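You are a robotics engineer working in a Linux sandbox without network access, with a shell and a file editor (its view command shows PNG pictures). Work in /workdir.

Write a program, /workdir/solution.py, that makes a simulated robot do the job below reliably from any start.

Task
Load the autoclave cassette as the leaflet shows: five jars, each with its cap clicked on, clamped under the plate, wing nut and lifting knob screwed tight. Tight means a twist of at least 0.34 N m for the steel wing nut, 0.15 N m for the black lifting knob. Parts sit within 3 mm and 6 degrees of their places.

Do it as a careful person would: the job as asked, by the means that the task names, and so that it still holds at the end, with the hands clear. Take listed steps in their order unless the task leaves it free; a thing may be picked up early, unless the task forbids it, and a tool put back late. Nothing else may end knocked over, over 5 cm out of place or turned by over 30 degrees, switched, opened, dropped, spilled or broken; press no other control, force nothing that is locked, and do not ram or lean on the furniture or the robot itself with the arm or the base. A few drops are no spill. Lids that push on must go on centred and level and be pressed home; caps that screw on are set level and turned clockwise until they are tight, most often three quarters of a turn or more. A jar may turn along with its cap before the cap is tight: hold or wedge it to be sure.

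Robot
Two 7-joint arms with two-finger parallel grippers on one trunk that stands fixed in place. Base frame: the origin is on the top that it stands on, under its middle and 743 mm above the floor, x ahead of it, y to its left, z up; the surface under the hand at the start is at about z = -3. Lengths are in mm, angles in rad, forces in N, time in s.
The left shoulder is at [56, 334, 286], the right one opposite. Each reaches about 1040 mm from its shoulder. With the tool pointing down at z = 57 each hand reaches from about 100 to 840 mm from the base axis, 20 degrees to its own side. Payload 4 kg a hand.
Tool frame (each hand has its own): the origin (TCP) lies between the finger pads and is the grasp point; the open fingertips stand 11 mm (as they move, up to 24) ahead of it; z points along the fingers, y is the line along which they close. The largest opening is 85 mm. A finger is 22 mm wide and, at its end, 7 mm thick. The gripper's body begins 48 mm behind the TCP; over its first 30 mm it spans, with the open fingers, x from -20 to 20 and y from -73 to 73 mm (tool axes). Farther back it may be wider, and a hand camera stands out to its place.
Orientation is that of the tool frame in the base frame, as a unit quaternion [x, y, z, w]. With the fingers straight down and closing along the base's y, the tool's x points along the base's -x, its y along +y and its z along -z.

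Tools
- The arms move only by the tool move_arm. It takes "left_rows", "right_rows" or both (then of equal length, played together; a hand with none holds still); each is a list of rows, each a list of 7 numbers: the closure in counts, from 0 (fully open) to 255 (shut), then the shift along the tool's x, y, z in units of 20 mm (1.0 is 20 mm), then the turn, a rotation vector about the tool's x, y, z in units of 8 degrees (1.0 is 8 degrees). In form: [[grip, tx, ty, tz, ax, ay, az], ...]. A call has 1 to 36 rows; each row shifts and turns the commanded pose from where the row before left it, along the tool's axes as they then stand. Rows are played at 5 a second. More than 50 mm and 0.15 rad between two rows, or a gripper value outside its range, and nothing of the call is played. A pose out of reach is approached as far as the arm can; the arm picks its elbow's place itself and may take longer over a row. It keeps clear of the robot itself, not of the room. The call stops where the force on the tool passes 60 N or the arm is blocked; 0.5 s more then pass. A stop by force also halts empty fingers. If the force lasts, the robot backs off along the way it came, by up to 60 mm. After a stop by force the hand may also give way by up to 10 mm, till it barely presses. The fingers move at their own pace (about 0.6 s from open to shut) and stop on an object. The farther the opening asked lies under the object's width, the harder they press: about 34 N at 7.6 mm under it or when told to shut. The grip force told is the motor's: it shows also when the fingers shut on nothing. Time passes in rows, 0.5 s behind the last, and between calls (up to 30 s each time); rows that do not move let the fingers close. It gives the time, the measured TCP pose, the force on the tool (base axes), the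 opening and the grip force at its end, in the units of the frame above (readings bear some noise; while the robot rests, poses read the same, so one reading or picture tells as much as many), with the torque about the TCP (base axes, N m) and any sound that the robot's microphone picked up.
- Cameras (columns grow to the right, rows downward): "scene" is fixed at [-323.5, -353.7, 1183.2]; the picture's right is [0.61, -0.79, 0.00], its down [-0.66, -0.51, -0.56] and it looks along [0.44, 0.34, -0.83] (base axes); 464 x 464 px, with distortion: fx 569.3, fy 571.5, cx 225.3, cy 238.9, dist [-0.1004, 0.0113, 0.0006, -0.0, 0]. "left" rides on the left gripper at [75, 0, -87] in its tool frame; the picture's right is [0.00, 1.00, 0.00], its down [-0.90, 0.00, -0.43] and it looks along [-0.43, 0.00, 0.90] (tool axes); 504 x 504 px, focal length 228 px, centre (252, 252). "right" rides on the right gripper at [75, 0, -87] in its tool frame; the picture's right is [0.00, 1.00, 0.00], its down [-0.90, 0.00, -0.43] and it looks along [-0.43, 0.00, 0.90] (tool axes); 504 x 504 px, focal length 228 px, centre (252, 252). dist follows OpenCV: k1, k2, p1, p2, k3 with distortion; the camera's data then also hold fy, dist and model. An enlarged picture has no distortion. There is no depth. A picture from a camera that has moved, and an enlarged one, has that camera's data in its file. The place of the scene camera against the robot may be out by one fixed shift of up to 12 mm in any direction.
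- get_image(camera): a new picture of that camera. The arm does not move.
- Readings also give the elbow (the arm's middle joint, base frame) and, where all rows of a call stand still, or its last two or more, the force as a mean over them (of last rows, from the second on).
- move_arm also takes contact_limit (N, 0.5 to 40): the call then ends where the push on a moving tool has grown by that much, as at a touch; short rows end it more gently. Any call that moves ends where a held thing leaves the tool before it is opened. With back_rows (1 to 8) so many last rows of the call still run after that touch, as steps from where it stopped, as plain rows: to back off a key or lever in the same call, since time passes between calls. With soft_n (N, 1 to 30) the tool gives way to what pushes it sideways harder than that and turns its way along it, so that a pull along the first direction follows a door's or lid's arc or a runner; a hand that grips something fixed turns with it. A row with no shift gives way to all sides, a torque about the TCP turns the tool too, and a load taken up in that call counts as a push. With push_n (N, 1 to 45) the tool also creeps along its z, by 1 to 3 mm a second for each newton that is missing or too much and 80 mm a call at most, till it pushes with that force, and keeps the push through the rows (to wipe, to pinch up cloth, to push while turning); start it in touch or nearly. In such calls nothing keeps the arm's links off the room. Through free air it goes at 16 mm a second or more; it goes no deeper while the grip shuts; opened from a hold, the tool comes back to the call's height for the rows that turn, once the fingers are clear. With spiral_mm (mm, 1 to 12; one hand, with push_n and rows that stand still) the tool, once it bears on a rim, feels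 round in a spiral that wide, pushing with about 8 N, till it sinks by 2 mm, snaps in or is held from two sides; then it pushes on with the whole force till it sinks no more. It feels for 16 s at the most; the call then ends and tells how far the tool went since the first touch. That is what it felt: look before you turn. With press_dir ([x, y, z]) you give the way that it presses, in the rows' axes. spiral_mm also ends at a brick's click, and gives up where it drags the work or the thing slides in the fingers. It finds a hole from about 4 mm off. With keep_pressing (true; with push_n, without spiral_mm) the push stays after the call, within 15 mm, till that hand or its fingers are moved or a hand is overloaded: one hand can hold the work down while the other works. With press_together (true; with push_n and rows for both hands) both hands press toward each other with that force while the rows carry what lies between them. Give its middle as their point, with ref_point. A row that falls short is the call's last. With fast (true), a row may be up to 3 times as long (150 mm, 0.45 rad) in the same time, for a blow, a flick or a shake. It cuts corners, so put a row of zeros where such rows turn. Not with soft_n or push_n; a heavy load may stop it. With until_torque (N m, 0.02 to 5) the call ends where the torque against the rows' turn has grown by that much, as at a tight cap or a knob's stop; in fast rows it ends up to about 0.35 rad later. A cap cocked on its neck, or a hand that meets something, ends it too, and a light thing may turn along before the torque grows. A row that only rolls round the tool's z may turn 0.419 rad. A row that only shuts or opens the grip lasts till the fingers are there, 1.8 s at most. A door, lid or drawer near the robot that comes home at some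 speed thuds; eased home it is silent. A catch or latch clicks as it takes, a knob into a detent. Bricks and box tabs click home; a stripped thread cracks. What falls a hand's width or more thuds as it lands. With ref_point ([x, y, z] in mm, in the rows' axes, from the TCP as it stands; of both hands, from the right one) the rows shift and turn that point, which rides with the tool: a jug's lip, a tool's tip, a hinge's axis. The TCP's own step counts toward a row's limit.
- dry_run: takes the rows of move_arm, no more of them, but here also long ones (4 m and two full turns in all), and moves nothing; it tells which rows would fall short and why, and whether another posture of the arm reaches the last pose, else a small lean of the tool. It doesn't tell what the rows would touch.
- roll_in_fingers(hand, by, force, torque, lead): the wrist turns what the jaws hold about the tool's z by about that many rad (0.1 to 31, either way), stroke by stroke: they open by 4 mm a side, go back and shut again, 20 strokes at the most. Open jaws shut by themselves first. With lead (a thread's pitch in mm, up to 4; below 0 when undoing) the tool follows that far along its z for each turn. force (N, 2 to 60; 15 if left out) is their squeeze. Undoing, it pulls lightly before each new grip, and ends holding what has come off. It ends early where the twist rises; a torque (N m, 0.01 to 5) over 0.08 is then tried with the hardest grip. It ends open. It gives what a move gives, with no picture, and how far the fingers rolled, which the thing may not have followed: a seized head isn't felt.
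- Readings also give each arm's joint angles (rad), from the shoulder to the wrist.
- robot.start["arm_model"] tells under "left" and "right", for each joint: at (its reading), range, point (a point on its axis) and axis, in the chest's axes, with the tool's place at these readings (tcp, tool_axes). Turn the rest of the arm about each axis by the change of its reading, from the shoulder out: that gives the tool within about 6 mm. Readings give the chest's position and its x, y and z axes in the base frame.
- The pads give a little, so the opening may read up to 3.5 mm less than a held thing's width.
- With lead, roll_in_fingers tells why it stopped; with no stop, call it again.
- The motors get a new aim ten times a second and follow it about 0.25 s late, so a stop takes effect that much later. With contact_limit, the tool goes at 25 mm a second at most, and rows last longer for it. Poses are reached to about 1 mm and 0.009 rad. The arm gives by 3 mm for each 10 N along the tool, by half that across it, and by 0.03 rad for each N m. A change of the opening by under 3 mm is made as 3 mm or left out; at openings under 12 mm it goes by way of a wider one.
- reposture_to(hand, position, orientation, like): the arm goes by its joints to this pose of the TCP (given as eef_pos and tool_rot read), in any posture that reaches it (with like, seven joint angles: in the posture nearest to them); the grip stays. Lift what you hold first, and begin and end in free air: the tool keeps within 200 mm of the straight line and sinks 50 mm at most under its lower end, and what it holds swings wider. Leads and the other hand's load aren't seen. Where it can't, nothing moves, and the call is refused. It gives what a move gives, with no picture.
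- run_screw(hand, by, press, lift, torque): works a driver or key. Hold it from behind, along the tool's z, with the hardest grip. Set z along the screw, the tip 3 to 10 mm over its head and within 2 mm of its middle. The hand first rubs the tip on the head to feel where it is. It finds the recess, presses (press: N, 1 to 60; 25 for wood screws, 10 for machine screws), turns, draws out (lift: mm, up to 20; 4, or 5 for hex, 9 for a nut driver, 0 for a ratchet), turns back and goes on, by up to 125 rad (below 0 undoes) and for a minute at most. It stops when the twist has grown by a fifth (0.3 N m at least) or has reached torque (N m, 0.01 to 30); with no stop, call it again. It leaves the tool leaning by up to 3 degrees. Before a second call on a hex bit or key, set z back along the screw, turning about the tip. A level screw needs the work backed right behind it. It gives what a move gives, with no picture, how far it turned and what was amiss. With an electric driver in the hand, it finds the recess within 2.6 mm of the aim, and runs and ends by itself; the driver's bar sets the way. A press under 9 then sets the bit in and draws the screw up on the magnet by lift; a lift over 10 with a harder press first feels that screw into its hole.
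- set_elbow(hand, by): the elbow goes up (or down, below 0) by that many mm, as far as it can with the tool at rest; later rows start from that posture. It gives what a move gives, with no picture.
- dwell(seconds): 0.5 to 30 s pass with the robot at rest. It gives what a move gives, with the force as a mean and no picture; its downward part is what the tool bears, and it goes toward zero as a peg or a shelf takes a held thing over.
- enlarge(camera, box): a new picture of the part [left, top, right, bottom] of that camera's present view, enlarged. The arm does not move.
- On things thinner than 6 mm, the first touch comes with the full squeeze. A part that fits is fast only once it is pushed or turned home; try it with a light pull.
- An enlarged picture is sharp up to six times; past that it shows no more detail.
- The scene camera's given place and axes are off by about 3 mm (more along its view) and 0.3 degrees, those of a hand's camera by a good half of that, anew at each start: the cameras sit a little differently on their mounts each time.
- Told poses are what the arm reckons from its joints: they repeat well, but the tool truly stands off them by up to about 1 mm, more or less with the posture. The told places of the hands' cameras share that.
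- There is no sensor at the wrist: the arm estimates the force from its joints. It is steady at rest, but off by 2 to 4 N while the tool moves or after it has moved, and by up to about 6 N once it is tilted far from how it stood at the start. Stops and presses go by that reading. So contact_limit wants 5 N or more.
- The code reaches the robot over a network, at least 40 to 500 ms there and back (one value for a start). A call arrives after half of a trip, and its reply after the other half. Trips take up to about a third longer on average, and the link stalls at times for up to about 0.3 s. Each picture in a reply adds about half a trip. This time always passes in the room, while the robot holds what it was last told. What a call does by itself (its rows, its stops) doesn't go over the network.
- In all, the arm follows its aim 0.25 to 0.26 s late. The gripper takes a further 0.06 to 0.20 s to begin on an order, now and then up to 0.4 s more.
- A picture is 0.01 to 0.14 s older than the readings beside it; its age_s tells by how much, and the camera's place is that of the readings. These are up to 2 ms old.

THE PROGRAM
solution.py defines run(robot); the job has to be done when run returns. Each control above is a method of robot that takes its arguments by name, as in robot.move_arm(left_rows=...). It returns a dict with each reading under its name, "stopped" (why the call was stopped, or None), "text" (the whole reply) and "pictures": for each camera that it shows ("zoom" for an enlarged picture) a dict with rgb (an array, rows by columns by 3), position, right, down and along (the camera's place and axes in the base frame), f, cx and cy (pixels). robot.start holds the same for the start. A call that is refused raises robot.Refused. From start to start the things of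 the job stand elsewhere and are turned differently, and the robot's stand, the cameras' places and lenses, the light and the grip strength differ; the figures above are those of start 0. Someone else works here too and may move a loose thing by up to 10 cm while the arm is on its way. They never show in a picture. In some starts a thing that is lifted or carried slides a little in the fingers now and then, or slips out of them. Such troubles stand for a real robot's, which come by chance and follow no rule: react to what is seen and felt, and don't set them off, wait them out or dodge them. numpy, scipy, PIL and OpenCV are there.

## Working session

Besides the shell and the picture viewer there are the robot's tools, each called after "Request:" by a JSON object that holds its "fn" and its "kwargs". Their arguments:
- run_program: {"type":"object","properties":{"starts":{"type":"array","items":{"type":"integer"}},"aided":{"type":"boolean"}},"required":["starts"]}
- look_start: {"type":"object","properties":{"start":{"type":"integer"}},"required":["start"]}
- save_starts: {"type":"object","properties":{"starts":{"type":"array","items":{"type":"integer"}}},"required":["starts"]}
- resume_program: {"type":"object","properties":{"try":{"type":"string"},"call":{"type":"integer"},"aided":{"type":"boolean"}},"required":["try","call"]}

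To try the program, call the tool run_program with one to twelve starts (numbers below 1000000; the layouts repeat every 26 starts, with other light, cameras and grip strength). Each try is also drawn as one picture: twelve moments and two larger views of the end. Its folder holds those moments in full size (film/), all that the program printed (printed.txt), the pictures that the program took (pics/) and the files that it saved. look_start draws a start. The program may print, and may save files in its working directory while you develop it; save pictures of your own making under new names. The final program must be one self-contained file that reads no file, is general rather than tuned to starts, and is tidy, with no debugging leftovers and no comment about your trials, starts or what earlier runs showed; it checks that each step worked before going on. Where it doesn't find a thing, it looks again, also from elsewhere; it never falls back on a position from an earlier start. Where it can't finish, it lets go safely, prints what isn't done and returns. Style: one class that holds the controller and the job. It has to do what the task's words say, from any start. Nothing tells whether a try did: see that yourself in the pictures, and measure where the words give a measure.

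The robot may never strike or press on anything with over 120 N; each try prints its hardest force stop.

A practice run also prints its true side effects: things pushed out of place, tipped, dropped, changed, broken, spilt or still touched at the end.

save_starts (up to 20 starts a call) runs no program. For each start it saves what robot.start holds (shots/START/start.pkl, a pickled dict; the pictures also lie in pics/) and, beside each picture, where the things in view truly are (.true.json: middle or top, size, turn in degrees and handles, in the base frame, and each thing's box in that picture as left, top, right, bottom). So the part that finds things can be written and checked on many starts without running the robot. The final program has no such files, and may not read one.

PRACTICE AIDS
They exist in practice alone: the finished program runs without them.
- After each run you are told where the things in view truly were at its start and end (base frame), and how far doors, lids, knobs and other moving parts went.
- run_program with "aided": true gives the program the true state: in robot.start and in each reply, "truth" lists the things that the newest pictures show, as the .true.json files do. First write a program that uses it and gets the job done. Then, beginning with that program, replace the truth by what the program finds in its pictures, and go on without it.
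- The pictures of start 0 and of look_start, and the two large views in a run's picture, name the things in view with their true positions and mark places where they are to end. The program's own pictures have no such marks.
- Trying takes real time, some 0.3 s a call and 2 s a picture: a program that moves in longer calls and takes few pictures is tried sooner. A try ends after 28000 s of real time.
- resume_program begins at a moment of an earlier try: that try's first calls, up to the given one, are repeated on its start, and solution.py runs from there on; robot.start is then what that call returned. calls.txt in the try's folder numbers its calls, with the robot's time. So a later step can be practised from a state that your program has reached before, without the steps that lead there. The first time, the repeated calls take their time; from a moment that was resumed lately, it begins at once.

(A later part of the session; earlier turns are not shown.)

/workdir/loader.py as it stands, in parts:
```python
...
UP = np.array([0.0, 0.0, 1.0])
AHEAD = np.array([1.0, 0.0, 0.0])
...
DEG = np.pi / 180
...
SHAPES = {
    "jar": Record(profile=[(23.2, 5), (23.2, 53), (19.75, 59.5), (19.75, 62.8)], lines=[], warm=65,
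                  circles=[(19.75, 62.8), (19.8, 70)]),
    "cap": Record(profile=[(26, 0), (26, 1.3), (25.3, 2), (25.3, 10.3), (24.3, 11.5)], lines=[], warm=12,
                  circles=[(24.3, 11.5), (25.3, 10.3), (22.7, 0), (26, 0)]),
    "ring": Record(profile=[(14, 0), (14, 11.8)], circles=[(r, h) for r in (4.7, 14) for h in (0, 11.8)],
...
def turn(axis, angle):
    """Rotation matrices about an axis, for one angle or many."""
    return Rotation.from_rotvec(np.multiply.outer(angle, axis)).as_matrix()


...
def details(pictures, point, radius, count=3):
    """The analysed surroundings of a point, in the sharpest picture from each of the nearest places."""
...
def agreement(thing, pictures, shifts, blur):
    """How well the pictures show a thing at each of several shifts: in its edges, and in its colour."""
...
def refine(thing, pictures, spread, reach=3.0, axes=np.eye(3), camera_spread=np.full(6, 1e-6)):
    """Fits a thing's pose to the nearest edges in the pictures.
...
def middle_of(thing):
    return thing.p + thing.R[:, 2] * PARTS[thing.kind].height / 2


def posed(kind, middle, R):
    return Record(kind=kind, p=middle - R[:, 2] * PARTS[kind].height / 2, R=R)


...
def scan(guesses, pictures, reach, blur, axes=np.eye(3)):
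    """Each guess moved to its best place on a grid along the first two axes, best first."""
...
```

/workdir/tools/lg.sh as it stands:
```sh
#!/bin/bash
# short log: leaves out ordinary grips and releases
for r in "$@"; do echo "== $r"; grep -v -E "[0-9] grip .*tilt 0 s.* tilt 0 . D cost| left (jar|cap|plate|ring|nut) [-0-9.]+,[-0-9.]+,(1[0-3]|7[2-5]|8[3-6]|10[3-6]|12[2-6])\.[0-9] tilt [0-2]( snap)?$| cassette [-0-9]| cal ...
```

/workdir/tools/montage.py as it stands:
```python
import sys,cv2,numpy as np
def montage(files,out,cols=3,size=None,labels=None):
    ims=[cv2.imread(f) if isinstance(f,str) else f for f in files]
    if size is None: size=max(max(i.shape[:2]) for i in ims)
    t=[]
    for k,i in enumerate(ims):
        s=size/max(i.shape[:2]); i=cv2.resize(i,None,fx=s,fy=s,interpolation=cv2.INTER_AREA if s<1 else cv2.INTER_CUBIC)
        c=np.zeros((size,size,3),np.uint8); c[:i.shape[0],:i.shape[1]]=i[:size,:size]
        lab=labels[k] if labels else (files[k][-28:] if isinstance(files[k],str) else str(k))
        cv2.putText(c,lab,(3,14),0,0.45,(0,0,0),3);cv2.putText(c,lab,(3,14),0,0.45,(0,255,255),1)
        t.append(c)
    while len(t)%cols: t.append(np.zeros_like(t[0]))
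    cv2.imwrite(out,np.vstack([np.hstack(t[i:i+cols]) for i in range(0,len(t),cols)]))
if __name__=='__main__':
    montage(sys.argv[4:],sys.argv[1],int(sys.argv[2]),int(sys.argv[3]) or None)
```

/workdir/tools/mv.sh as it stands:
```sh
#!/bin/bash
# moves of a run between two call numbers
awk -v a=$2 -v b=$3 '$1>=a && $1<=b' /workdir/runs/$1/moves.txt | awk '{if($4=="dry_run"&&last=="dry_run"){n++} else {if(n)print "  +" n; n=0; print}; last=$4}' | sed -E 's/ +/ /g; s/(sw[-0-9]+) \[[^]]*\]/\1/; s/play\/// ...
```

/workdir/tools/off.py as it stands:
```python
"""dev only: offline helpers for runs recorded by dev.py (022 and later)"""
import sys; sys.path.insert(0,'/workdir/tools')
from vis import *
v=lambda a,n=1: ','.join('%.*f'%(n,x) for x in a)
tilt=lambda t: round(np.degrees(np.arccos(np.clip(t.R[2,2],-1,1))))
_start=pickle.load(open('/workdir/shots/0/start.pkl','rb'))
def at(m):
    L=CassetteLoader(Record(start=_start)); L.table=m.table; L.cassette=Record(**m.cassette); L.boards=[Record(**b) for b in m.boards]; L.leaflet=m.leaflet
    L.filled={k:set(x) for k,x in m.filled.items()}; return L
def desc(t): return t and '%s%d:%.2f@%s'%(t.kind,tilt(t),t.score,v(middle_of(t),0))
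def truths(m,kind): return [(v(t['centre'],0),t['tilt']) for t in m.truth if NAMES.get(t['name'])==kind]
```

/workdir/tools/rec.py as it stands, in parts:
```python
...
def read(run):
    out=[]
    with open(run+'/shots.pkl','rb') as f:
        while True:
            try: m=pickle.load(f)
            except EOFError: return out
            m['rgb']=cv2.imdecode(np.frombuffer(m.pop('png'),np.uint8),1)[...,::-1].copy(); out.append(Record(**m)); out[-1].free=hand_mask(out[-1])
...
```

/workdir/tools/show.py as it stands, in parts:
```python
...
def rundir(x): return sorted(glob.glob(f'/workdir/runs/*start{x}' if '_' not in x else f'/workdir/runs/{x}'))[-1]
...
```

Request:
{"fn": "run_program", "kwargs": {"starts": [65,66,67,70,71,72,73,75,76,55], "aided": true}}

```text
start 65: the program ran to its end; ended at 1331 s after 920 calls; force stops 0; side effects: none; picture: runs/031_start65/film.png
truly, at the start (base frame, mm): steel cassette base middle [363.0, 8.0, 65.0], turned -73.0 degrees; squash paste jar middle [286.0, 433.0, 33.0], turned 143.0 degrees; squash paste jar middle [479.0, 327.0, 34.0], turned 174.0 degrees; squash paste jar middle [419.0, 226.0, 37.0], turned -78.0 degrees; squash paste jar middle [180.0, 456.0, 29.0], turned 73.0 degrees; squash paste jar middle [120.0, -12.0, 29.0], turned -34.0 degrees; clamping plate middle [465.0, -219.0, 12.0], turned -78.0 degrees; red buffer ring middle [219.0, -364.0, 0.0], turned 97.0 degrees; gold press-on cap middle [564.0, 61.0, 0.0], turned -138.0 degrees; gold press-on cap middle [238.0, 157.0, 8.0], turned -158.0 degrees; gold press-on cap middle [164.0, 338.0, 8.0], turned -176.0 degrees; gold press-on cap middle [271.0, 292.0, 8.0], turned -154.0 degrees; gold press-on cap middle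 [351.0, 175.0, 8.0], turned 114.0 degrees; steel wing nut middle [463.0, -337.0, 12.0], turned 16.0 degrees; black lifting knob middle [224.0, -190.0, 8.0], turned 159.0 degrees; paste jar board middle [303.0, 288.0, -2.0], turned -78.0 degrees
truly, at the end (base frame, mm): steel cassette base middle [363.0, 8.0, 65.0], turned -73.0 degrees; squash paste jar middle [363.0, -52.0, 41.0], turned -145.0 degrees; squash paste jar middle [421.0, -11.0, 41.0], turned -114.0 degrees; squash paste jar middle [306.0, -9.0, 41.0], turned -137.0 degrees; clamping plate middle [364.0, 7.0, 89.0], turned -40.0 degrees; red buffer ring middle [363.0, 7.0, 105.0], turned 114.0 degrees; gold press-on cap middle [363.0, -52.0, 73.0], turned -167.0 degrees; steel wing nut middle [363.0, 8.0, 122.0], turned 91.0 degrees; black lifting knob middle [363.0, 8.0, 146.0], turned 155.0 degrees; pink balsam middle [559.0, -547.0, 230.0], turned 102.0 degrees; red geranium middle [721.0, -508.0, 251.0], turned 102.0 degrees; radio middle [317.0, -619.0, 240.0], turned -168.0 degrees
truly, parts that move: radio volume knob turns from 0 (shut) to 270 (open) degrees: 0 at the start, 0 to 0 on the way, 0 at the end

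start 66: the program ran to its end; ended at 1052 s after 861 calls; force stops 0; side effects: none; picture: runs/031_start66/film.png
truly, at the start (base frame, mm): steel cassette base middle [401.0, -30.0, 65.0], turned -77.0 degrees; squash paste jar middle [376.0, 427.0, 29.0], turned -170.0 degrees; squash paste jar middle [388.0, 249.0, 37.0], turned 11.0 degrees; squash paste jar middle [570.0, 28.0, 29.0], turned 121.0 degrees; squash paste jar middle [455.0, 355.0, 37.0], turned 32.0 degrees; clamping plate middle [478.0, -221.0, 12.0], turned 7.0 degrees; red buffer ring middle [253.0, -159.0, 0.0], turned 137.0 degrees; gold press-on cap middle [172.0, -63.0, -1.0], turned 137.0 degrees; gold press-on cap middle [215.0, 63.0, 4.0], turned -160.0 degrees; gold press-on cap middle [275.0, 421.0, -1.0], turned -14.0 degrees; gold press-on cap middle [191.0, 177.0, 6.0], turned 31.0 degrees; gold press-on cap middle [459.0, 167.0, 7.0], turned -53.0 degrees; steel wing nut middle [431.0, -414.0, 12.0], turned -19.0 degrees; black lifting knob middle [411.0, -355.0, 16.0], turned 84.0 degrees; cassette leaflet middle [614.0, 310.0, 126.0], turned -79.0 degrees; paste jar board middle [336.0, 221.0, -2.0], turned -79.0 degrees
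truly, at the end (base frame, mm): steel cassette base middle [402.0, -32.0, 65.0], turned -80.0 degrees; squash paste jar middle [344.0, -44.0, 40.0], turned -155.0 degrees; squash paste jar middle [375.0, 21.0, 40.0], turned 44.0 degrees; squash paste jar middle [445.0, 12.0, 40.0], turned 50.0 degrees; squash paste jar middle [457.0, -58.0, 40.0], turned -42.0 degrees; squash paste jar middle [395.0, -92.0, 40.0], turned 161.0 degrees; clamping plate middle [404.0, -32.0, 89.0], turned 12.0 degrees; red buffer ring middle [403.0, -32.0, 105.0], turned 158.0 degrees; gold press-on cap middle [344.0, -44.0, 73.0], turned -140.0 degrees; gold press-on cap middle [375.0, 21.0, 73.0], turned 159.0 degrees; steel wing nut middle [402.0, -32.0, 121.0], turned 59.0 degrees; black lifting knob middle [402.0, -32.0, 146.0], turned -86.0 degrees; pink balsam middle [569.0, -620.0, 230.0], turned 101.0 degrees
truly, parts that move: radio volume knob turns from 0 (shut) to 270 (open) degrees: 0 at the start, 0 to 0 on the way, 0 at the end; radio tuning knob turns from 0 (shut) to 270 (open) degrees: 0 at the start, 0 to 0 on the way, 0 at the end; microwave timer dial turns from 0 (shut) to 300 (open) degrees: 0 at the start, 0 to 0 on the way, 0 at the end

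start 67: the program ran to its end; ended at 1136 s after 907 calls; force stops 0; side effects: none; picture: runs/031_start67/film.png
truly, at the start (base frame, mm): steel cassette base middle [367.0, -53.0, 64.0], turned -79.0 degrees; squash paste jar middle [411.0, 314.0, 36.0], turned -79.0 degrees; squash paste jar middle [368.0, 211.0, 36.0], turned 91.0 degrees; squash paste jar middle [546.0, -38.0, 28.0], turned -27.0 degrees; squash paste jar middle [236.0, 74.0, 36.0], turned -16.0 degrees; squash paste jar middle [377.0, 412.0, 28.0], turned 50.0 degrees; clamping plate middle [462.0, -293.0, 11.0], turned -77.0 degrees; red buffer ring middle [182.0, -182.0, -1.0], turned 67.0 degrees; gold press-on cap middle [311.0, 103.0, 6.0], turned -174.0 degrees; gold press-on cap middle [203.0, 323.0, 4.0], turned -102.0 degrees; gold press-on cap middle [141.0, 23.0, -2.0], turned -86.0 degrees; gold press-on cap middle [459.0, 155.0, 6.0], turned 35.0 degrees; steel wing nut middle [198.0, -253.0, 3.0], turned 42.0 degrees; black lifting knob middle [368.0, -425.0, 15.0], turned 77.0 degrees; cassette parts board middle [413.0, -304.0, -3.0], turned -77.0 degrees; cassette leaflet middle [597.0, 295.0, 125.0], turned -79.0 degrees
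truly, at the end (base frame, mm): steel cassette base middle [367.0, -53.0, 64.0], turned -79.0 degrees; squash paste jar middle [409.0, -10.0, 40.0], turned -162.0 degrees; squash paste jar middle [339.0, 0.0, 40.0], turned 120.0 degrees; squash paste jar middle [422.0, -79.0, 40.0], turned -54.0 degrees; squash paste jar middle [359.0, -113.0, 40.0], turned -3.0 degrees; squash paste jar middle [309.0, -64.0, 40.0], turned 61.0 degrees; clamping plate middle [367.0, -54.0, 88.0], turned -51.0 degrees; red buffer ring middle [367.0, -54.0, 104.0], turned 90.0 degrees; gold press-on cap middle [339.0, 0.0, 72.0], turned 135.0 degrees; gold press-on cap middle [409.0, -10.0, 72.0], turned 28.0 degrees; steel wing nut middle [370.0, -299.0, 9.0], turned -5.0 degrees; black lifting knob middle [365.0, -422.0, 15.0], turned 129.0 degrees; pink balsam middle [549.0, -635.0, 229.0], turned 101.0 degrees
truly, parts that move: radio tuning knob turns from 0 (shut) to 270 (open) degrees: 0 at the start, 0 to 0 on the way, 0 at the end; radio volume knob turns from 0 (shut) to 270 (open) degrees: 0 at the start, 0 to 0 on the way, 0 at the end; kitchen window handle turns from 0 (shut) to 90 (open) degrees: 0 at the start, 0 to 0 on the way, 0 at the end; microwave timer dial turns from 0 (shut) to 300 (open) degrees: 0 at the start, 0 to 0 on the way, 0 at the end

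start 70: the program ran to its end; ended at 1127 s after 879 calls; force stops 0; side effects: none; picture: runs/031_start70/film.png
truly, at the start (base frame, mm): steel cassette base middle [337.0, -26.0, 69.0], turned -113.0 degrees; squash paste jar middle [492.0, 372.0, 33.0], turned -15.0 degrees; squash paste jar middle [464.0, 125.0, 41.0], turned 7.0 degrees; squash paste jar middle [552.0, -82.0, 33.0], turned 38.0 degrees; squash paste jar middle [395.0, 259.0, 41.0], turned 64.0 degrees; squash paste jar middle [298.0, 427.0, 33.0], turned -86.0 degrees; clamping plate middle [342.0, -304.0, 16.0], turned -99.0 degrees; red buffer ring middle [176.0, -106.0, 4.0], turned 0.0 degrees; gold press-on cap middle [364.0, 143.0, 11.0], turned -99.0 degrees; gold press-on cap middle [174.0, 50.0, 3.0], turned 83.0 degrees; gold press-on cap middle [273.0, 324.0, 11.0], turned -4.0 degrees; gold press-on cap middle [288.0, 161.0, 11.0], turned 166.0 degrees; gold press-on cap middle [127.0, 146.0, 3.0], turned 168.0 degrees; yellow t-shirt middle [558.0, -433.0, 34.0], its own corners (two of the hem, then the upper outer ends) [[479.0, -426.0, 3.0], [552.0, -429.0, 3.0], [592.0, -538.0, 3.0], [515.0, -349.0, 3.0]], the middle of its top edge [638.0, -469.0, 7.0], 20% lying open; small washing basket middle [553.0, -442.0, 40.0], turned -99.0 degrees; cassette parts board middle [292.0, -296.0, 2.0], turned -99.0 degrees
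truly, at the end (base frame, mm): steel cassette base middle [337.0, -25.0, 69.0], turned -113.0 degrees; squash paste jar middle [397.0, -12.0, 45.0], turned -45.0 degrees; squash paste jar middle [283.0, -1.0, 45.0], turned 95.0 degrees; squash paste jar middle [298.0, -69.0, 45.0], turned -68.0 degrees; squash paste jar middle [368.0, -77.0, 45.0], turned -138.0 degrees; clamping plate middle [338.0, -25.0, 93.0], turned -77.0 degrees; red buffer ring middle [338.0, -25.0, 109.0], turned 23.0 degrees; gold press-on cap middle [298.0, -69.0, 77.0], turned -8.0 degrees; gold press-on cap middle [283.0, -1.0, 77.0], turned 92.0 degrees; steel wing nut middle [337.0, -25.0, 125.0], turned -23.0 degrees; black lifting knob middle [337.0, -25.0, 150.0], turned 26.0 degrees
truly, parts that move: microwave timer dial turns from 0 (shut) to 300 (open) degrees: 0 at the start, 0 to 0 on the way, 0 at the end

start 71: the program ran to its end; ended at 1031 s after 852 calls; force stops 0; side effects: none; picture: runs/031_start71/film.png
truly, at the start (base frame, mm): steel cassette base middle [308.0, -82.0, 67.0], turned -91.0 degrees; squash paste jar middle [401.0, 383.0, 31.0], turned -54.0 degrees; squash paste jar middle [250.0, 275.0, 39.0], turned 115.0 degrees; squash paste jar middle [394.0, 141.0, 39.0], turned 48.0 degrees; squash paste jar middle [482.0, 157.0, 39.0], turned -5.0 degrees; squash paste jar middle [157.0, 126.0, 31.0], turned 0.0 degrees; clamping plate middle [376.0, -333.0, 14.0], turned -89.0 degrees; gold press-on cap middle [485.0, -136.0, 2.0], turned -25.0 degrees; gold press-on cap middle [248.0, 393.0, 2.0], turned 158.0 degrees; gold press-on cap middle [7.0, 137.0, 2.0], turned -151.0 degrees; gold press-on cap middle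 [466.0, 269.0, 10.0], turned -100.0 degrees; gold press-on cap middle [119.0, -62.0, 2.0], turned 18.0 degrees; steel wing nut middle [201.0, -336.0, 15.0], turned -149.0 degrees; black lifting knob middle [292.0, -510.0, 10.0], turned -35.0 degrees; cassette leaflet middle [624.0, 229.0, 129.0], turned -90.0 degrees; paste jar board middle [340.0, 185.0, 0.0], turned -93.0 degrees
truly, at the end (base frame, mm): steel cassette base middle [307.0, -82.0, 67.0], turned -91.0 degrees; squash paste jar middle [290.0, -25.0, 43.0], turned -69.0 degrees; squash paste jar middle [288.0, -137.0, 43.0], turned 130.0 degrees; squash paste jar middle [358.0, -47.0, 43.0], turned -17.0 degrees; squash paste jar middle [355.0, -117.0, 43.0], turned -59.0 degrees; squash paste jar middle [248.0, -80.0, 43.0], turned -42.0 degrees; clamping plate middle [307.0, -81.0, 92.0], turned -78.0 degrees; red buffer ring middle [307.0, -81.0, 108.0], turned -5.0 degrees; gold press-on cap middle [355.0, -117.0, 76.0], turned -48.0 degrees; gold press-on cap middle [358.0, -47.0, 76.0], turned 135.0 degrees; steel wing nut middle [307.0, -82.0, 124.0], turned -33.0 degrees; black lifting knob middle [307.0, -82.0, 148.0], turned -40.0 degrees
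truly, parts that move: radio volume knob turns from 0 (shut) to 270 (open) degrees: 0 at the start, 0 to 0 on the way, 0 at the end; radio tuning knob turns from 0 (shut) to 270 (open) degrees: 0 at the start, 0 to 0 on the way, 0 at the end

start 72: the program ran to its end; ended at 1047 s after 863 calls; force stops 0; side effects: none; picture: runs/031_start72/film.png
truly, at the start (base frame, mm): steel cassette base middle [316.0, -130.0, 70.0], turned -96.0 degrees; squash paste jar middle [293.0, 290.0, 34.0], turned 64.0 degrees; squash paste jar middle [282.0, 210.0, 42.0], turned 174.0 degrees; squash paste jar middle [465.0, -219.0, 34.0], turned -74.0 degrees; squash paste jar middle [128.0, 0.0, 34.0], turned -166.0 degrees; squash paste jar middle [401.0, 110.0, 42.0], turned -97.0 degrees; clamping plate middle [342.0, -432.0, 17.0], turned -92.0 degrees; red buffer ring middle [151.0, -475.0, 13.0], turned 36.0 degrees; gold press-on cap middle [460.0, 218.0, 13.0], turned -51.0 degrees; gold press-on cap middle [498.0, 85.0, 13.0], turned -16.0 degrees; gold press-on cap middle [363.0, 193.0, 13.0], turned 103.0 degrees; gold press-on cap middle [352.0, 23.0, 13.0], turned -115.0 degrees; gold press-on cap middle [70.0, 146.0, 5.0], turned -162.0 degrees; steel wing nut middle [119.0, -229.0, 10.0], turned -173.0 degrees; black lifting knob middle [250.0, -584.0, 13.0], turned -57.0 degrees; paste jar board middle [367.0, 114.0, 3.0], turned -97.0 degrees
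truly, at the end (base frame, mm): steel cassette base middle [317.0, -130.0, 70.0], turned -97.0 degrees; squash paste jar middle [361.0, -170.0, 46.0], turned 88.0 degrees; squash paste jar middle [291.0, -183.0, 46.0], turned -165.0 degrees; squash paste jar middle [258.0, -123.0, 46.0], turned -112.0 degrees; squash paste jar middle [371.0, -102.0, 46.0], turned -67.0 degrees; clamping plate middle [317.0, -129.0, 94.0], turned -52.0 degrees; red buffer ring middle [317.0, -129.0, 110.0], turned 128.0 degrees; gold press-on cap middle [258.0, -123.0, 79.0], turned 124.0 degrees; steel wing nut middle [317.0, -130.0, 127.0], turned 142.0 degrees; black lifting knob middle [317.0, -130.0, 151.0], turned -147.0 degrees; microwave timer dial middle [829.0, -370.0, 206.0], turned to 0.0 degrees (shut 0.0, open 300.0)
truly, parts that move: microwave timer dial turns from 0 (shut) to 300 (open) degrees: 0 at the start, 0 to 0 on the way, 0 at the end; radio volume knob turns from 0 (shut) to 270 (open) degrees: 0 at the start, 0 to 0 on the way, 0 at the end

start 73: the program ran to its end; ended at 1149 s after 829 calls; force stops 0; side effects: none; picture: runs/031_start73/film.png
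truly, at the start (base frame, mm): steel cassette base middle [359.0, 100.0, 69.0], turned -84.0 degrees; squash paste jar middle [263.0, 551.0, 33.0], turned -25.0 degrees; squash paste jar middle [173.0, 454.0, 41.0], turned 99.0 degrees; squash paste jar middle [438.0, 1.0, 33.0], turned 10.0 degrees; squash paste jar middle [415.0, 455.0, 41.0], turned -73.0 degrees; squash paste jar middle [389.0, 353.0, 41.0], turned -80.0 degrees; clamping plate middle [435.0, -267.0, 16.0], turned 175.0 degrees; red buffer ring middle [272.0, -357.0, 4.0], turned -66.0 degrees; gold press-on cap middle [283.0, 241.0, 12.0], turned 8.0 degrees; gold press-on cap middle [185.0, 379.0, 12.0], turned 147.0 degrees; gold press-on cap middle [108.0, 57.0, 4.0], turned -27.0 degrees; gold press-on cap middle [374.0, 566.0, 4.0], turned -55.0 degrees; gold press-on cap middle [197.0, 38.0, 4.0], turned 77.0 degrees; steel wing nut middle [362.0, -74.0, 17.0], turned -159.0 degrees; black lifting knob middle [237.0, -194.0, 20.0], turned -164.0 degrees; cassette parts board middle [376.0, -174.0, 2.0], turned -84.0 degrees
truly, at the end (base frame, mm): steel cassette base middle [361.0, 100.0, 69.0], turned -86.0 degrees; squash paste jar middle [302.0, 95.0, 45.0], turned -48.0 degrees; squash paste jar middle [347.0, 40.0, 45.0], turned -88.0 degrees; squash paste jar middle [413.0, 68.0, 45.0], turned -18.0 degrees; clamping plate middle [362.0, 100.0, 94.0], turned -157.0 degrees; red buffer ring middle [362.0, 100.0, 110.0], turned -6.0 degrees; gold press-on cap middle [347.0, 40.0, 78.0], turned 91.0 degrees; gold press-on cap middle [302.0, 95.0, 78.0], turned -83.0 degrees; gold press-on cap middle [413.0, 68.0, 78.0], turned -99.0 degrees; steel wing nut middle [361.0,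 100.0, 126.0], turned -90.0 degrees; black lifting knob middle [361.0, 100.0, 150.0], turned -159.0 degrees; pink balsam middle [482.0, -506.0, 235.0], turned 96.0 degrees; red geranium middle [647.0, -485.0, 256.0], turned 96.0 degrees; radio middle [233.0, -549.0, 244.0], turned -174.0 degrees
truly, parts that move: radio volume knob turns from 0 (shut) to 270 (open) degrees: 0 at the start, 0 to 0 on the way, 0 at the end

start 75: the program ran to its end; ended at 1176 s after 957 calls; force stops 0; side effects: none; picture: runs/031_start75/film.png
truly, at the start (base frame, mm): steel cassette base middle [359.0, -61.0, 68.0], turned -91.0 degrees; squash paste jar middle [516.0, -40.0, 32.0], turned 137.0 degrees; squash paste jar middle [336.0, 244.0, 40.0], turned -45.0 degrees; squash paste jar middle [558.0, -174.0, 32.0], turned 86.0 degrees; squash paste jar middle [426.0, 389.0, 32.0], turned -154.0 degrees; squash paste jar middle [129.0, -6.0, 32.0], turned 42.0 degrees; clamping plate middle [398.0, -360.0, 15.0], turned 10.0 degrees; gold press-on cap middle [390.0, 86.0, 10.0], turned 67.0 degrees; gold press-on cap middle [525.0, 324.0, 8.0], turned -170.0 degrees; gold press-on cap middle [299.0, 160.0, 11.0], turned -13.0 degrees; gold press-on cap middle [136.0, 135.0, 3.0], turned -72.0 degrees; gold press-on cap middle [203.0, -97.0, 3.0], turned 9.0 degrees; steel wing nut middle [116.0, -466.0, 7.0], turned -77.0 degrees; black lifting knob middle [167.0, -174.0, 11.0], turned 37.0 degrees; cassette leaflet middle [676.0, 230.0, 130.0], turned -93.0 degrees; paste jar board middle [385.0, 211.0, 1.0], turned -93.0 degrees
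truly, at the end (base frame, mm): steel cassette base middle [359.0, -61.0, 68.0], turned -90.0 degrees; squash paste jar middle [408.0, -96.0, 44.0], turned 98.0 degrees; squash paste jar middle [300.0, -62.0, 44.0], turned -2.0 degrees; squash paste jar middle [341.0, -119.0, 44.0], turned 132.0 degrees; squash paste jar middle [409.0, -26.0, 44.0], turned 96.0 degrees; squash paste jar middle [341.0, -5.0, 44.0], turned 132.0 degrees; clamping plate middle [360.0, -61.0, 92.0], turned 53.0 degrees; red buffer ring middle [360.0, -62.0, 108.0], turned -118.0 degrees; gold press-on cap middle [409.0, -26.0, 76.0], turned 68.0 degrees; steel wing nut middle [359.0, -61.0, 125.0], turned 50.0 degrees; black lifting knob middle [359.0, -61.0, 149.0], turned -50.0 degrees
truly, parts that move: radio volume knob turns from 0 (shut) to 270 (open) degrees: 0 at the start, 0 to 0 on the way, 0 at the end

start 76: the program ran to its end; ended at 1185 s after 886 calls; force stops 0; side effects: none; picture: runs/031_start76/film.png
truly, at the start (base frame, mm): steel cassette base middle [359.0, 38.0, 69.0], turned -110.0 degrees; squash paste jar middle [543.0, 481.0, 33.0], turned 75.0 degrees; squash paste jar middle [520.0, 252.0, 41.0], turned -29.0 degrees; squash paste jar middle [544.0, 13.0, 33.0], turned 137.0 degrees; squash paste jar middle [422.0, 421.0, 41.0], turned 38.0 degrees; squash paste jar middle [116.0, 201.0, 33.0], turned -19.0 degrees; clamping plate middle [327.0, -175.0, 16.0], turned -16.0 degrees; red buffer ring middle [165.0, -44.0, 8.0], turned 84.0 degrees; gold press-on cap middle [283.0, 505.0, 4.0], turned -1.0 degrees; gold press-on cap middle [124.0, 105.0, 4.0], turned -164.0 degrees; gold press-on cap middle [269.0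, 410.0, 12.0], turned -53.0 degrees; gold press-on cap middle [274.0, 327.0, 12.0], turned -101.0 degrees; gold press-on cap middle [295.0, 214.0, 12.0], turned -41.0 degrees; steel wing nut middle [92.0, -43.0, 9.0], turned 150.0 degrees; black lifting knob middle [214.0, -374.0, 12.0], turned -67.0 degrees; cassette parts board middle [290.0, -201.0, 2.0], turned -100.0 degrees
truly, at the end (base frame, mm): steel cassette base middle [357.0, 36.0, 69.0], turned -111.0 degrees; squash paste jar middle [361.0, 97.0, 45.0], turned -21.0 degrees; squash paste jar middle [416.0, 52.0, 45.0], turned -38.0 degrees; squash paste jar middle [302.0, 58.0, 45.0], turned -145.0 degrees; squash paste jar middle [320.0, -11.0, 45.0], turned -119.0 degrees; squash paste jar middle [391.0, -14.0, 45.0], turned 56.0 degrees; clamping plate middle [359.0, 36.0, 93.0], turned -1.0 degrees; red buffer ring middle [358.0, 37.0, 109.0], turned 55.0 degrees; gold press-on cap middle [361.0, 97.0, 78.0], turned 167.0 degrees; gold press-on cap middle [391.0, -14.0, 78.0], turned -112.0 degrees; steel wing nut middle [357.0, 36.0, 126.0], turned 167.0 degrees; black lifting knob middle [357.0, 36.0, 150.0], turned -29.0 degrees; red geranium middle [462.0, -590.0, 256.0], turned 79.0 degrees; pink balsam middle [298.0, -563.0, 234.0], turned 79.0 degrees

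start 55: the program ran to its end; ended at 1252 s after 992 calls; force stops 0; side effects: none; picture: runs/031_start55/film.png
truly, at the start (base frame, mm): steel cassette base middle [301.0, 88.0, 67.0], turned -84.0 degrees; squash paste jar middle [291.0, 551.0, 31.0], turned -150.0 degrees; squash paste jar middle [38.0, 452.0, 31.0], turned -112.0 degrees; squash paste jar middle [46.0, 206.0, 31.0], turned 178.0 degrees; squash paste jar middle [403.0, 301.0, 39.0], turned -168.0 degrees; squash paste jar middle [105.0, 73.0, 31.0], turned 0.0 degrees; clamping plate middle [372.0, -152.0, 14.0], turned -90.0 degrees; red buffer ring middle [131.0, -1.0, 2.0], turned 150.0 degrees; gold press-on cap middle [393.0, 437.0, 10.0], turned -59.0 degrees; gold press-on cap middle [191.0, 276.0, 10.0], turned 30.0 degrees; gold press-on cap middle [236.0, 379.0, 10.0], turned -102.0 degrees; gold press-on cap middle [412.0, 556.0, 2.0], turned 69.0 degrees; gold press-on cap middle [480.0, 124.0, 2.0], turned 90.0 degrees; steel wing nut middle [354.0, -338.0, 6.0], turned -71.0 degrees; black lifting knob middle [175.0, -317.0, 10.0], turned -73.0 degrees; cassette leaflet middle [603.0, 405.0, 128.0], turned -88.0 degrees
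truly, at the end (base frame, mm): steel cassette base middle [302.0, 89.0, 67.0], turned -84.0 degrees; squash paste jar middle [289.0, 31.0, 43.0], turned 44.0 degrees; squash paste jar middle [241.0, 83.0, 43.0], turned 27.0 degrees; squash paste jar middle [354.0, 60.0, 43.0], turned 127.0 degrees; squash paste jar middle [347.0, 130.0, 43.0], turned 2.0 degrees; clamping plate middle [302.0, 90.0, 91.0], turned -77.0 degrees; red buffer ring middle [302.0, 90.0, 107.0], turned -176.0 degrees; gold press-on cap middle [290.0, 31.0, 75.0], turned -156.0 degrees; gold press-on cap middle [354.0, 60.0, 75.0], turned 76.0 degrees; steel wing nut middle [302.0, 89.0, 123.0], turned -37.0 degrees; black lifting knob middle [302.0, 89.0, 148.0], turned -157.0 degrees; red geranium middle [568.0, -491.0, 253.0], turned 91.0 degrees; pink balsam middle [402.0, -498.0, 232.0], turned 91.0 degrees
truly, parts that move: microwave timer dial turns from 0 (shut) to 300 (open) degrees: 0 at the start, 0 to 0 on the way, 0 at the end
```

```bash
cd /workdir; N=45 W=150 tools/lg.sh 031_start67; grep -c pop runs/031*/stops.txt | tr '\n' ' '; grep -h -E "(nut|knob) turns" runs/031*/log.txt | cut -c12-130
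```

```text
== 031_start67
t101 #86 chart 0.71 sill 0.88 0.68,0.89 c13:1.23 c13:1.18 k88:0.65 n:0.60 p:0.77 r:1.33 missing []
t350 #262 grip cap 174,213,-1T14 s1.23 err 0.4,-0.1,0.1T14 r D cost3 51.6 34.7
t380 #284 grip cap 141,23,-8T8 s1.03 err 0.9,-0.2,-0.8T0 r D cost6 51.6 34.8
t385 #289   held 0.73,0.65,0.65,0.82,0.78,0.65 moved -0.4,0.3,0.3 7deg err -0.0,-0.7,-1.3T8 mine 7
t416 #318 grip cap 203,322,-1T14 s1.12 err -0.2,0.4,0.4T13 r D cost9 52.0 35.6
t456 #359   held 0.57,0.56,0.60,0.60,0.55,0.52 moved 0.6,0.3,4.5 0deg err 0.6,0.4,1.3T0 mine 0
the nut has slipped out of the fingers
t530 #409 NO PICK nut 198,-254,-8
t547 #422 AROUND 198,-254,102 k88:0.65 missing ['nut']
t547 #422 SEARCH
t598 #486 chart 0.74 sill 0.76 0.95,0.88 k88:0.63 n87:0.43 missing []
t657 #506 grip nut 205,-265,1T89 s0.48 err 0.1,-1.0,0.2T90 r - cost84 51.1 35.7
t671 #515   left nut 379.9,-285.0,16.9T90
t690 #530 NO GRIP nut 380,-284,8T90 s0.51 err -0.4,0.6,-0.8T90 r - cost46 66.8 0.0
t692 #531 NO PICK nut 380,-284,8
t699 #540 AROUND 383,-295,9 k88:0.82 missing ['nut']
t699 #540 SEARCH
t750 #605 chart 0.75 sill 0.91 0.94,0.90 k89:0.73 missing ['nut']
t750 #605 SEARCH
t827 #671 chart 0.76 sill 0.84 0.95,0.89 k87:0.80 missing ['nut']
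t827 #671 SEARCH
t900 #736 chart 0.66 sill 0.87 0.94,0.90 k92:0.75 n89:0.42 missing []
t944 #753 NO GRIP nut 377,-286,7T91 s0.47 err -0.4,0.3,-2.0T90 r - cost53 66.0 0.1
t946 #754 NO PICK nut 377,-286,7
t952 #763 AROUND 379,-298,10 k88:0.79 missing ['nut']
t952 #763 SEARCH
t997 #822 chart 0.70 sill 0.89 0.95,0.89 k88:0.71 n8:0.38 missing []
t1038 #828 NO PICK nut 369,-292,-1
t1049 #839 AROUND 370,-293,9 k88:0.81 missing ['nut']
t1049 #839 SEARCH
t1100 #903 chart 0.67 sill 0.77 0.94,0.91 k93:0.63 missing ['nut']
t1100 #903 SEARCH
stopped, because not in sight: nut; not fitted: 1 x nut, 1 x knob
end 1135.4 real 1772 cpu 272 mem 199
runs/031_start55/stops.txt:0 runs/031_start65/stops.txt:0 runs/031_start66/stops.txt:0 runs/031_start67/stops.txt:0 runs/031_start70/stops.txt:0 runs/031_start71/stops.txt:0 runs/031_start72/stops.txt:0 runs/031_start73/stops.txt:0 runs/031_start75/stops.txt:0 runs/031_start76/stops.txt:0 ut turns 6.22 sd 0.05 38:-0.02 30:-0.05 25:0.12 25:0.41 8:0.38 8:0.48 8:0.56 8:0.66
knob turns 4.87 sd 0.04 3:0.00 3:0.11 3:0.04 3:0.12 3:0.12 3:0.17 3:0.10 3:0.84
ut turns 6.22 sd 0.06 32:0.11 25:-0.03 31:0.07 25:0.08 25:0.28 13:0.36 8:0.50 8:0.88
knob turns 4.87 sd 0.05 3:0.16 3:0.16 3:0.13 3:0.26 3:0.16 3:0.21 3:0.21 3:0.56
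ut turns 6.21 sd 0.06 38:-0.13 25:-0.00 13:0.03 25:0.08 25:0.36 8:0.44 8:0.61 8:0.54
knob turns 4.87 sd 0.04 3:0.12 3:-0.03 3:0.15 3:0.03 3:0.11 3:0.09 3:0.17 3:0.54
ut turns 6.24 sd 0.06 25:-0.07 24:-0.11 25:0.25 15:0.23 15:0.05 17:0.36 8:0.60 8:0.64
knob turns 4.86 sd 0.05 3:0.19 3:0.01 3:0.17 3:0.11 3:0.11 3:0.12 3:0.05 3:0.96
ut turns 6.18 sd 0.07 31:-0.00 25:0.03 28:0.00 25:0.30 11:0.30 11:0.44 8:0.55 8:0.65
knob turns 4.87 sd 0.05 3:0.10 3:0.12 3:0.08 3:0.09 3:0.13 3:0.13 3:0.27 3:0.77
ut turns 6.18 sd 0.06 25:0.06 19:0.09 25:0.38 8:0.52 8:0.48 8:0.44 8:0.53 8:0.74
knob turns 4.87 sd 0.07 3:0.06 3:0.07 3:0.03 3:0.13 3:0.01 3:0.11 3:0.11 3:0.77
ut turns 6.23 sd 0.05 25:-0.04 16:0.13 24:0.30 12:0.23 12:-0.02 17:0.43 8:0.55 8:0.62
knob turns 4.87 sd 0.05 3:0.16 3:0.12 3:0.11 3:0.16 3:0.16 3:0.12 3:0.29 3:0.42
ut turns 6.30 sd 0.08 25:-0.03 25:0.22 17:0.43 8:0.43 8:0.53 8:0.47 8:0.56 8:0.77
knob turns 4.88 sd 0.05 3:0.13 3:0.19 3:0.13 3:0.17 3:0.21 3:0.28 3:0.17 3:1.34
ut turns 6.25 sd 0.07 25:-0.02 25:0.03 21:0.15 22:0.18 21:0.20 19:0.30 12:0.58 8:0.54
knob turns 4.87 sd 0.07 3:0.06 3:0.06 3:0.12 3:0.13 3:0.07 3:0.18 3:0.11 3:0.74
```

```bash
cd /workdir && python3 - <<'E'
import sys; sys.path.insert(0,'tools')
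from off import *
from montage import montage
S=read(rundir('031_start67'))
I=[i for i,m in enumerate(S) if m.t>520 and ('nut' in m.tag) and not m.whole]
print([(i,S[i].tag,round(S[i].t),truths(S[i],'nut')) for i in I])
montage([S[i].rgb[...,::-1].copy() for i in I[2:]],'out/m1.png',4,330,[str(i) for i in I[2:]])
E
grep -E "t(5[23][0-9]|68[0-9]|69[0-9]|94[0-9]) " runs/031_start67/stops.txt | cut -c1-180; tools/mv.sh 031_start67 526 530
```

```text
[(141, 'pick nut', 641, [('206,-274,1', 90)]), (142, 'pick nut', 648, [('206,-274,1', 90)]), (143, 'held nut', 660, [('201,-229,70', 90)]), (145, 'pick nut', 676, [('383,-295,9', 90)]), (146, 'pick nut', 678, [('383,-295,9', 90)]), (272, 'pick nut', 930, [('379,-297,9', 90)]), (273, 'pick nut', 932, [('379,-297,9', 90)]), (315, 'pick nut', 1035, [('370,-299,9', 128)])]
  t524 l ['play', 'pick', 'pick'] [197.9, -253.5, 101.8] [0.0, 0.3, -0.5] stopped in row 4 (left hand): the held thing left the tool; the commanded pose is now the measured one  
  t940 r ['play', 'jaws', 'grip'] [379.6, -304.8, 30.4] [0.5, 1.0, -0.6] stopped in row 1 (right hand): the held thing left the tool; the commanded pose is now the measured one  
526 t684.0 r 17 lower/grip [ 384.3 -300.5 25.4] tilt30 d385 b-18 roll-56 sw-15 [-0.5, 0.7, -0.3, 2.0, -0.3, 0.6, -0.6]
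527 t686.0 r 1 jaws/grip [ 389.2 -303.2 33.2] tilt30 d392 b-18 roll-56 sw-14 [-0.5, 0.7, -0.3, 2.0, -0.3, 0.6, -0.7]
528 t686.9 r 1 jaws/grip [ 389.2 -303.1 33.2] tilt30 d393 b-18 roll-56 sw-14 [-0.5, 0.7, -0.3, 2.0, -0.3, 0.6, -0.7]
529 t689.0 r 1 jaws/grip [ 389.2 -303.4 33.2] tilt30 d392 b-18 roll-56 sw-14 [-0.5, 0.7, -0.3, 2.0, -0.3, 0.6, -0.7]
530 t690.3 r 2 grip/grip [ 394.7 -336.3 90.1] tilt30 d414 b-22 roll-52 sw-12 [-0.6, 0.6, -0.2, 1.9, -0.3, 0.8, -0.7]
```

View /workdir/out/m1.png

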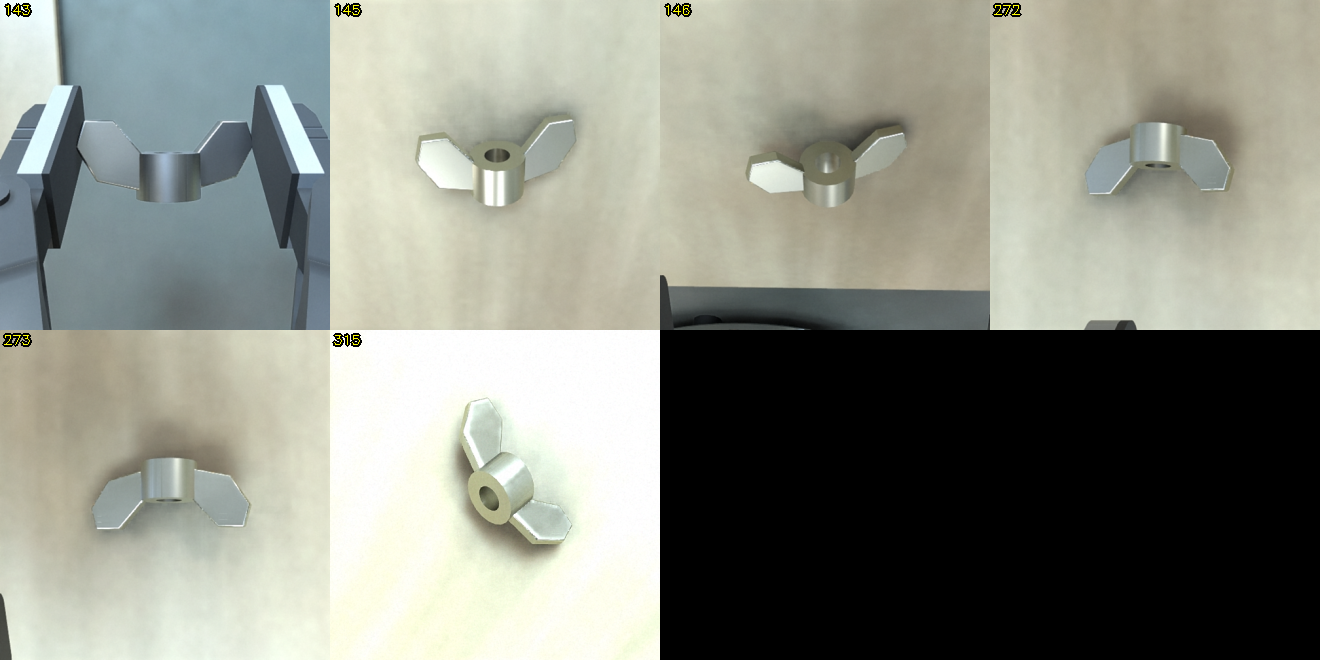

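```bash
cd /workdir
cat > tools/t_wing.py <<'E'
import sys; sys.path.insert(0,'tools')
from off import *
import loader
S=read(rundir('031_start67'))
W=np.array([(9, 13), (16, 21), (24, 20.5), (26, 14.5),(21,5.5),(9,2.5)],float)
def setw(W): SHAPES['nut'].lines=[[(x * end, y, z) for x, z in W] for end in (-1, 1) for y in (-1.9, 1.9)]
setw(W)
sets=[]
for I in ([141,142],[145,146],[272,273],[315]):
    m=S[I[0]]; c=np.array([t for t in m.truth if NAMES.get(t['name'])=='nut'][0]['centre']); V=details([S[i] for i in I],c,60)
    G=[posed('nut',c,R@turn(AHEAD,a*DEG)@turn(UP,r*DEG)) for R in turn(UP,np.arange(0,360,15)*DEG) for a,r in ((90,17),(90,-17),(128,0))]
    t=max((refine(g,V,[6,6,3,.2,.2,.2],2.5)[0] for g in scan(G,V,5,1.5)[:4]),key=lambda t:t.edges); sets.append([t,V])
    print(I,'%.2f'%t.edges,tilt(t),'roll %.0f'%(np.arcsin(t.R[2,0])/DEG),v(middle_of(t)-c))
def total(): return np.mean([agreement(t,V,np.zeros((1,3)),.25)[0][0] for t,V in sets])
for it in range(3):
    for i in range(6):
        for j in ((0,1) if 0<i<5 else (1,)):
            sc=[]
            for d in (-1,-.5,0,.5,1):
                X=W.copy(); X[i,j]+=d; setw(X); sc.append(total())
            W[i,j]+=(-1,-.5,0,.5,1)[np.argmax(sc)]; setw(W)
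    for s in sets: s[0]=refine(s[0],s[1],[2,2,1,.1,.1,.1],1)[0]
    print(W.tolist(),v([s[0].edges for s in sets],2))
E
python3 tools/t_wing.py
```

```text
[141, 142] 0.54 89 roll 16 0.1,-1.1,0.2
[145, 146] 0.55 90 roll 15 -0.4,0.6,-0.8
[272, 273] 0.58 91 roll 13 -0.5,0.5,-2.3
[315] 0.72 127 roll -0 0.4,-0.1,-1.5
[[9.0, 12.5], [16.0, 21.0], [24.0, 20.5], [25.5, 14.5], [20.5, 5.5], [9.0, 2.5]] 0.57,0.56,0.58,0.72
[[9.0, 13.0], [16.0, 21.0], [24.0, 20.5], [25.5, 14.5], [20.5, 5.5], [9.0, 2.5]] 0.57,0.56,0.59,0.73
[[9.0, 13.0], [16.0, 21.0], [24.0, 20.5], [25.5, 14.5], [20.5, 5.5], [9.0, 2.5]] 0.57,0.56,0.59,0.73
```

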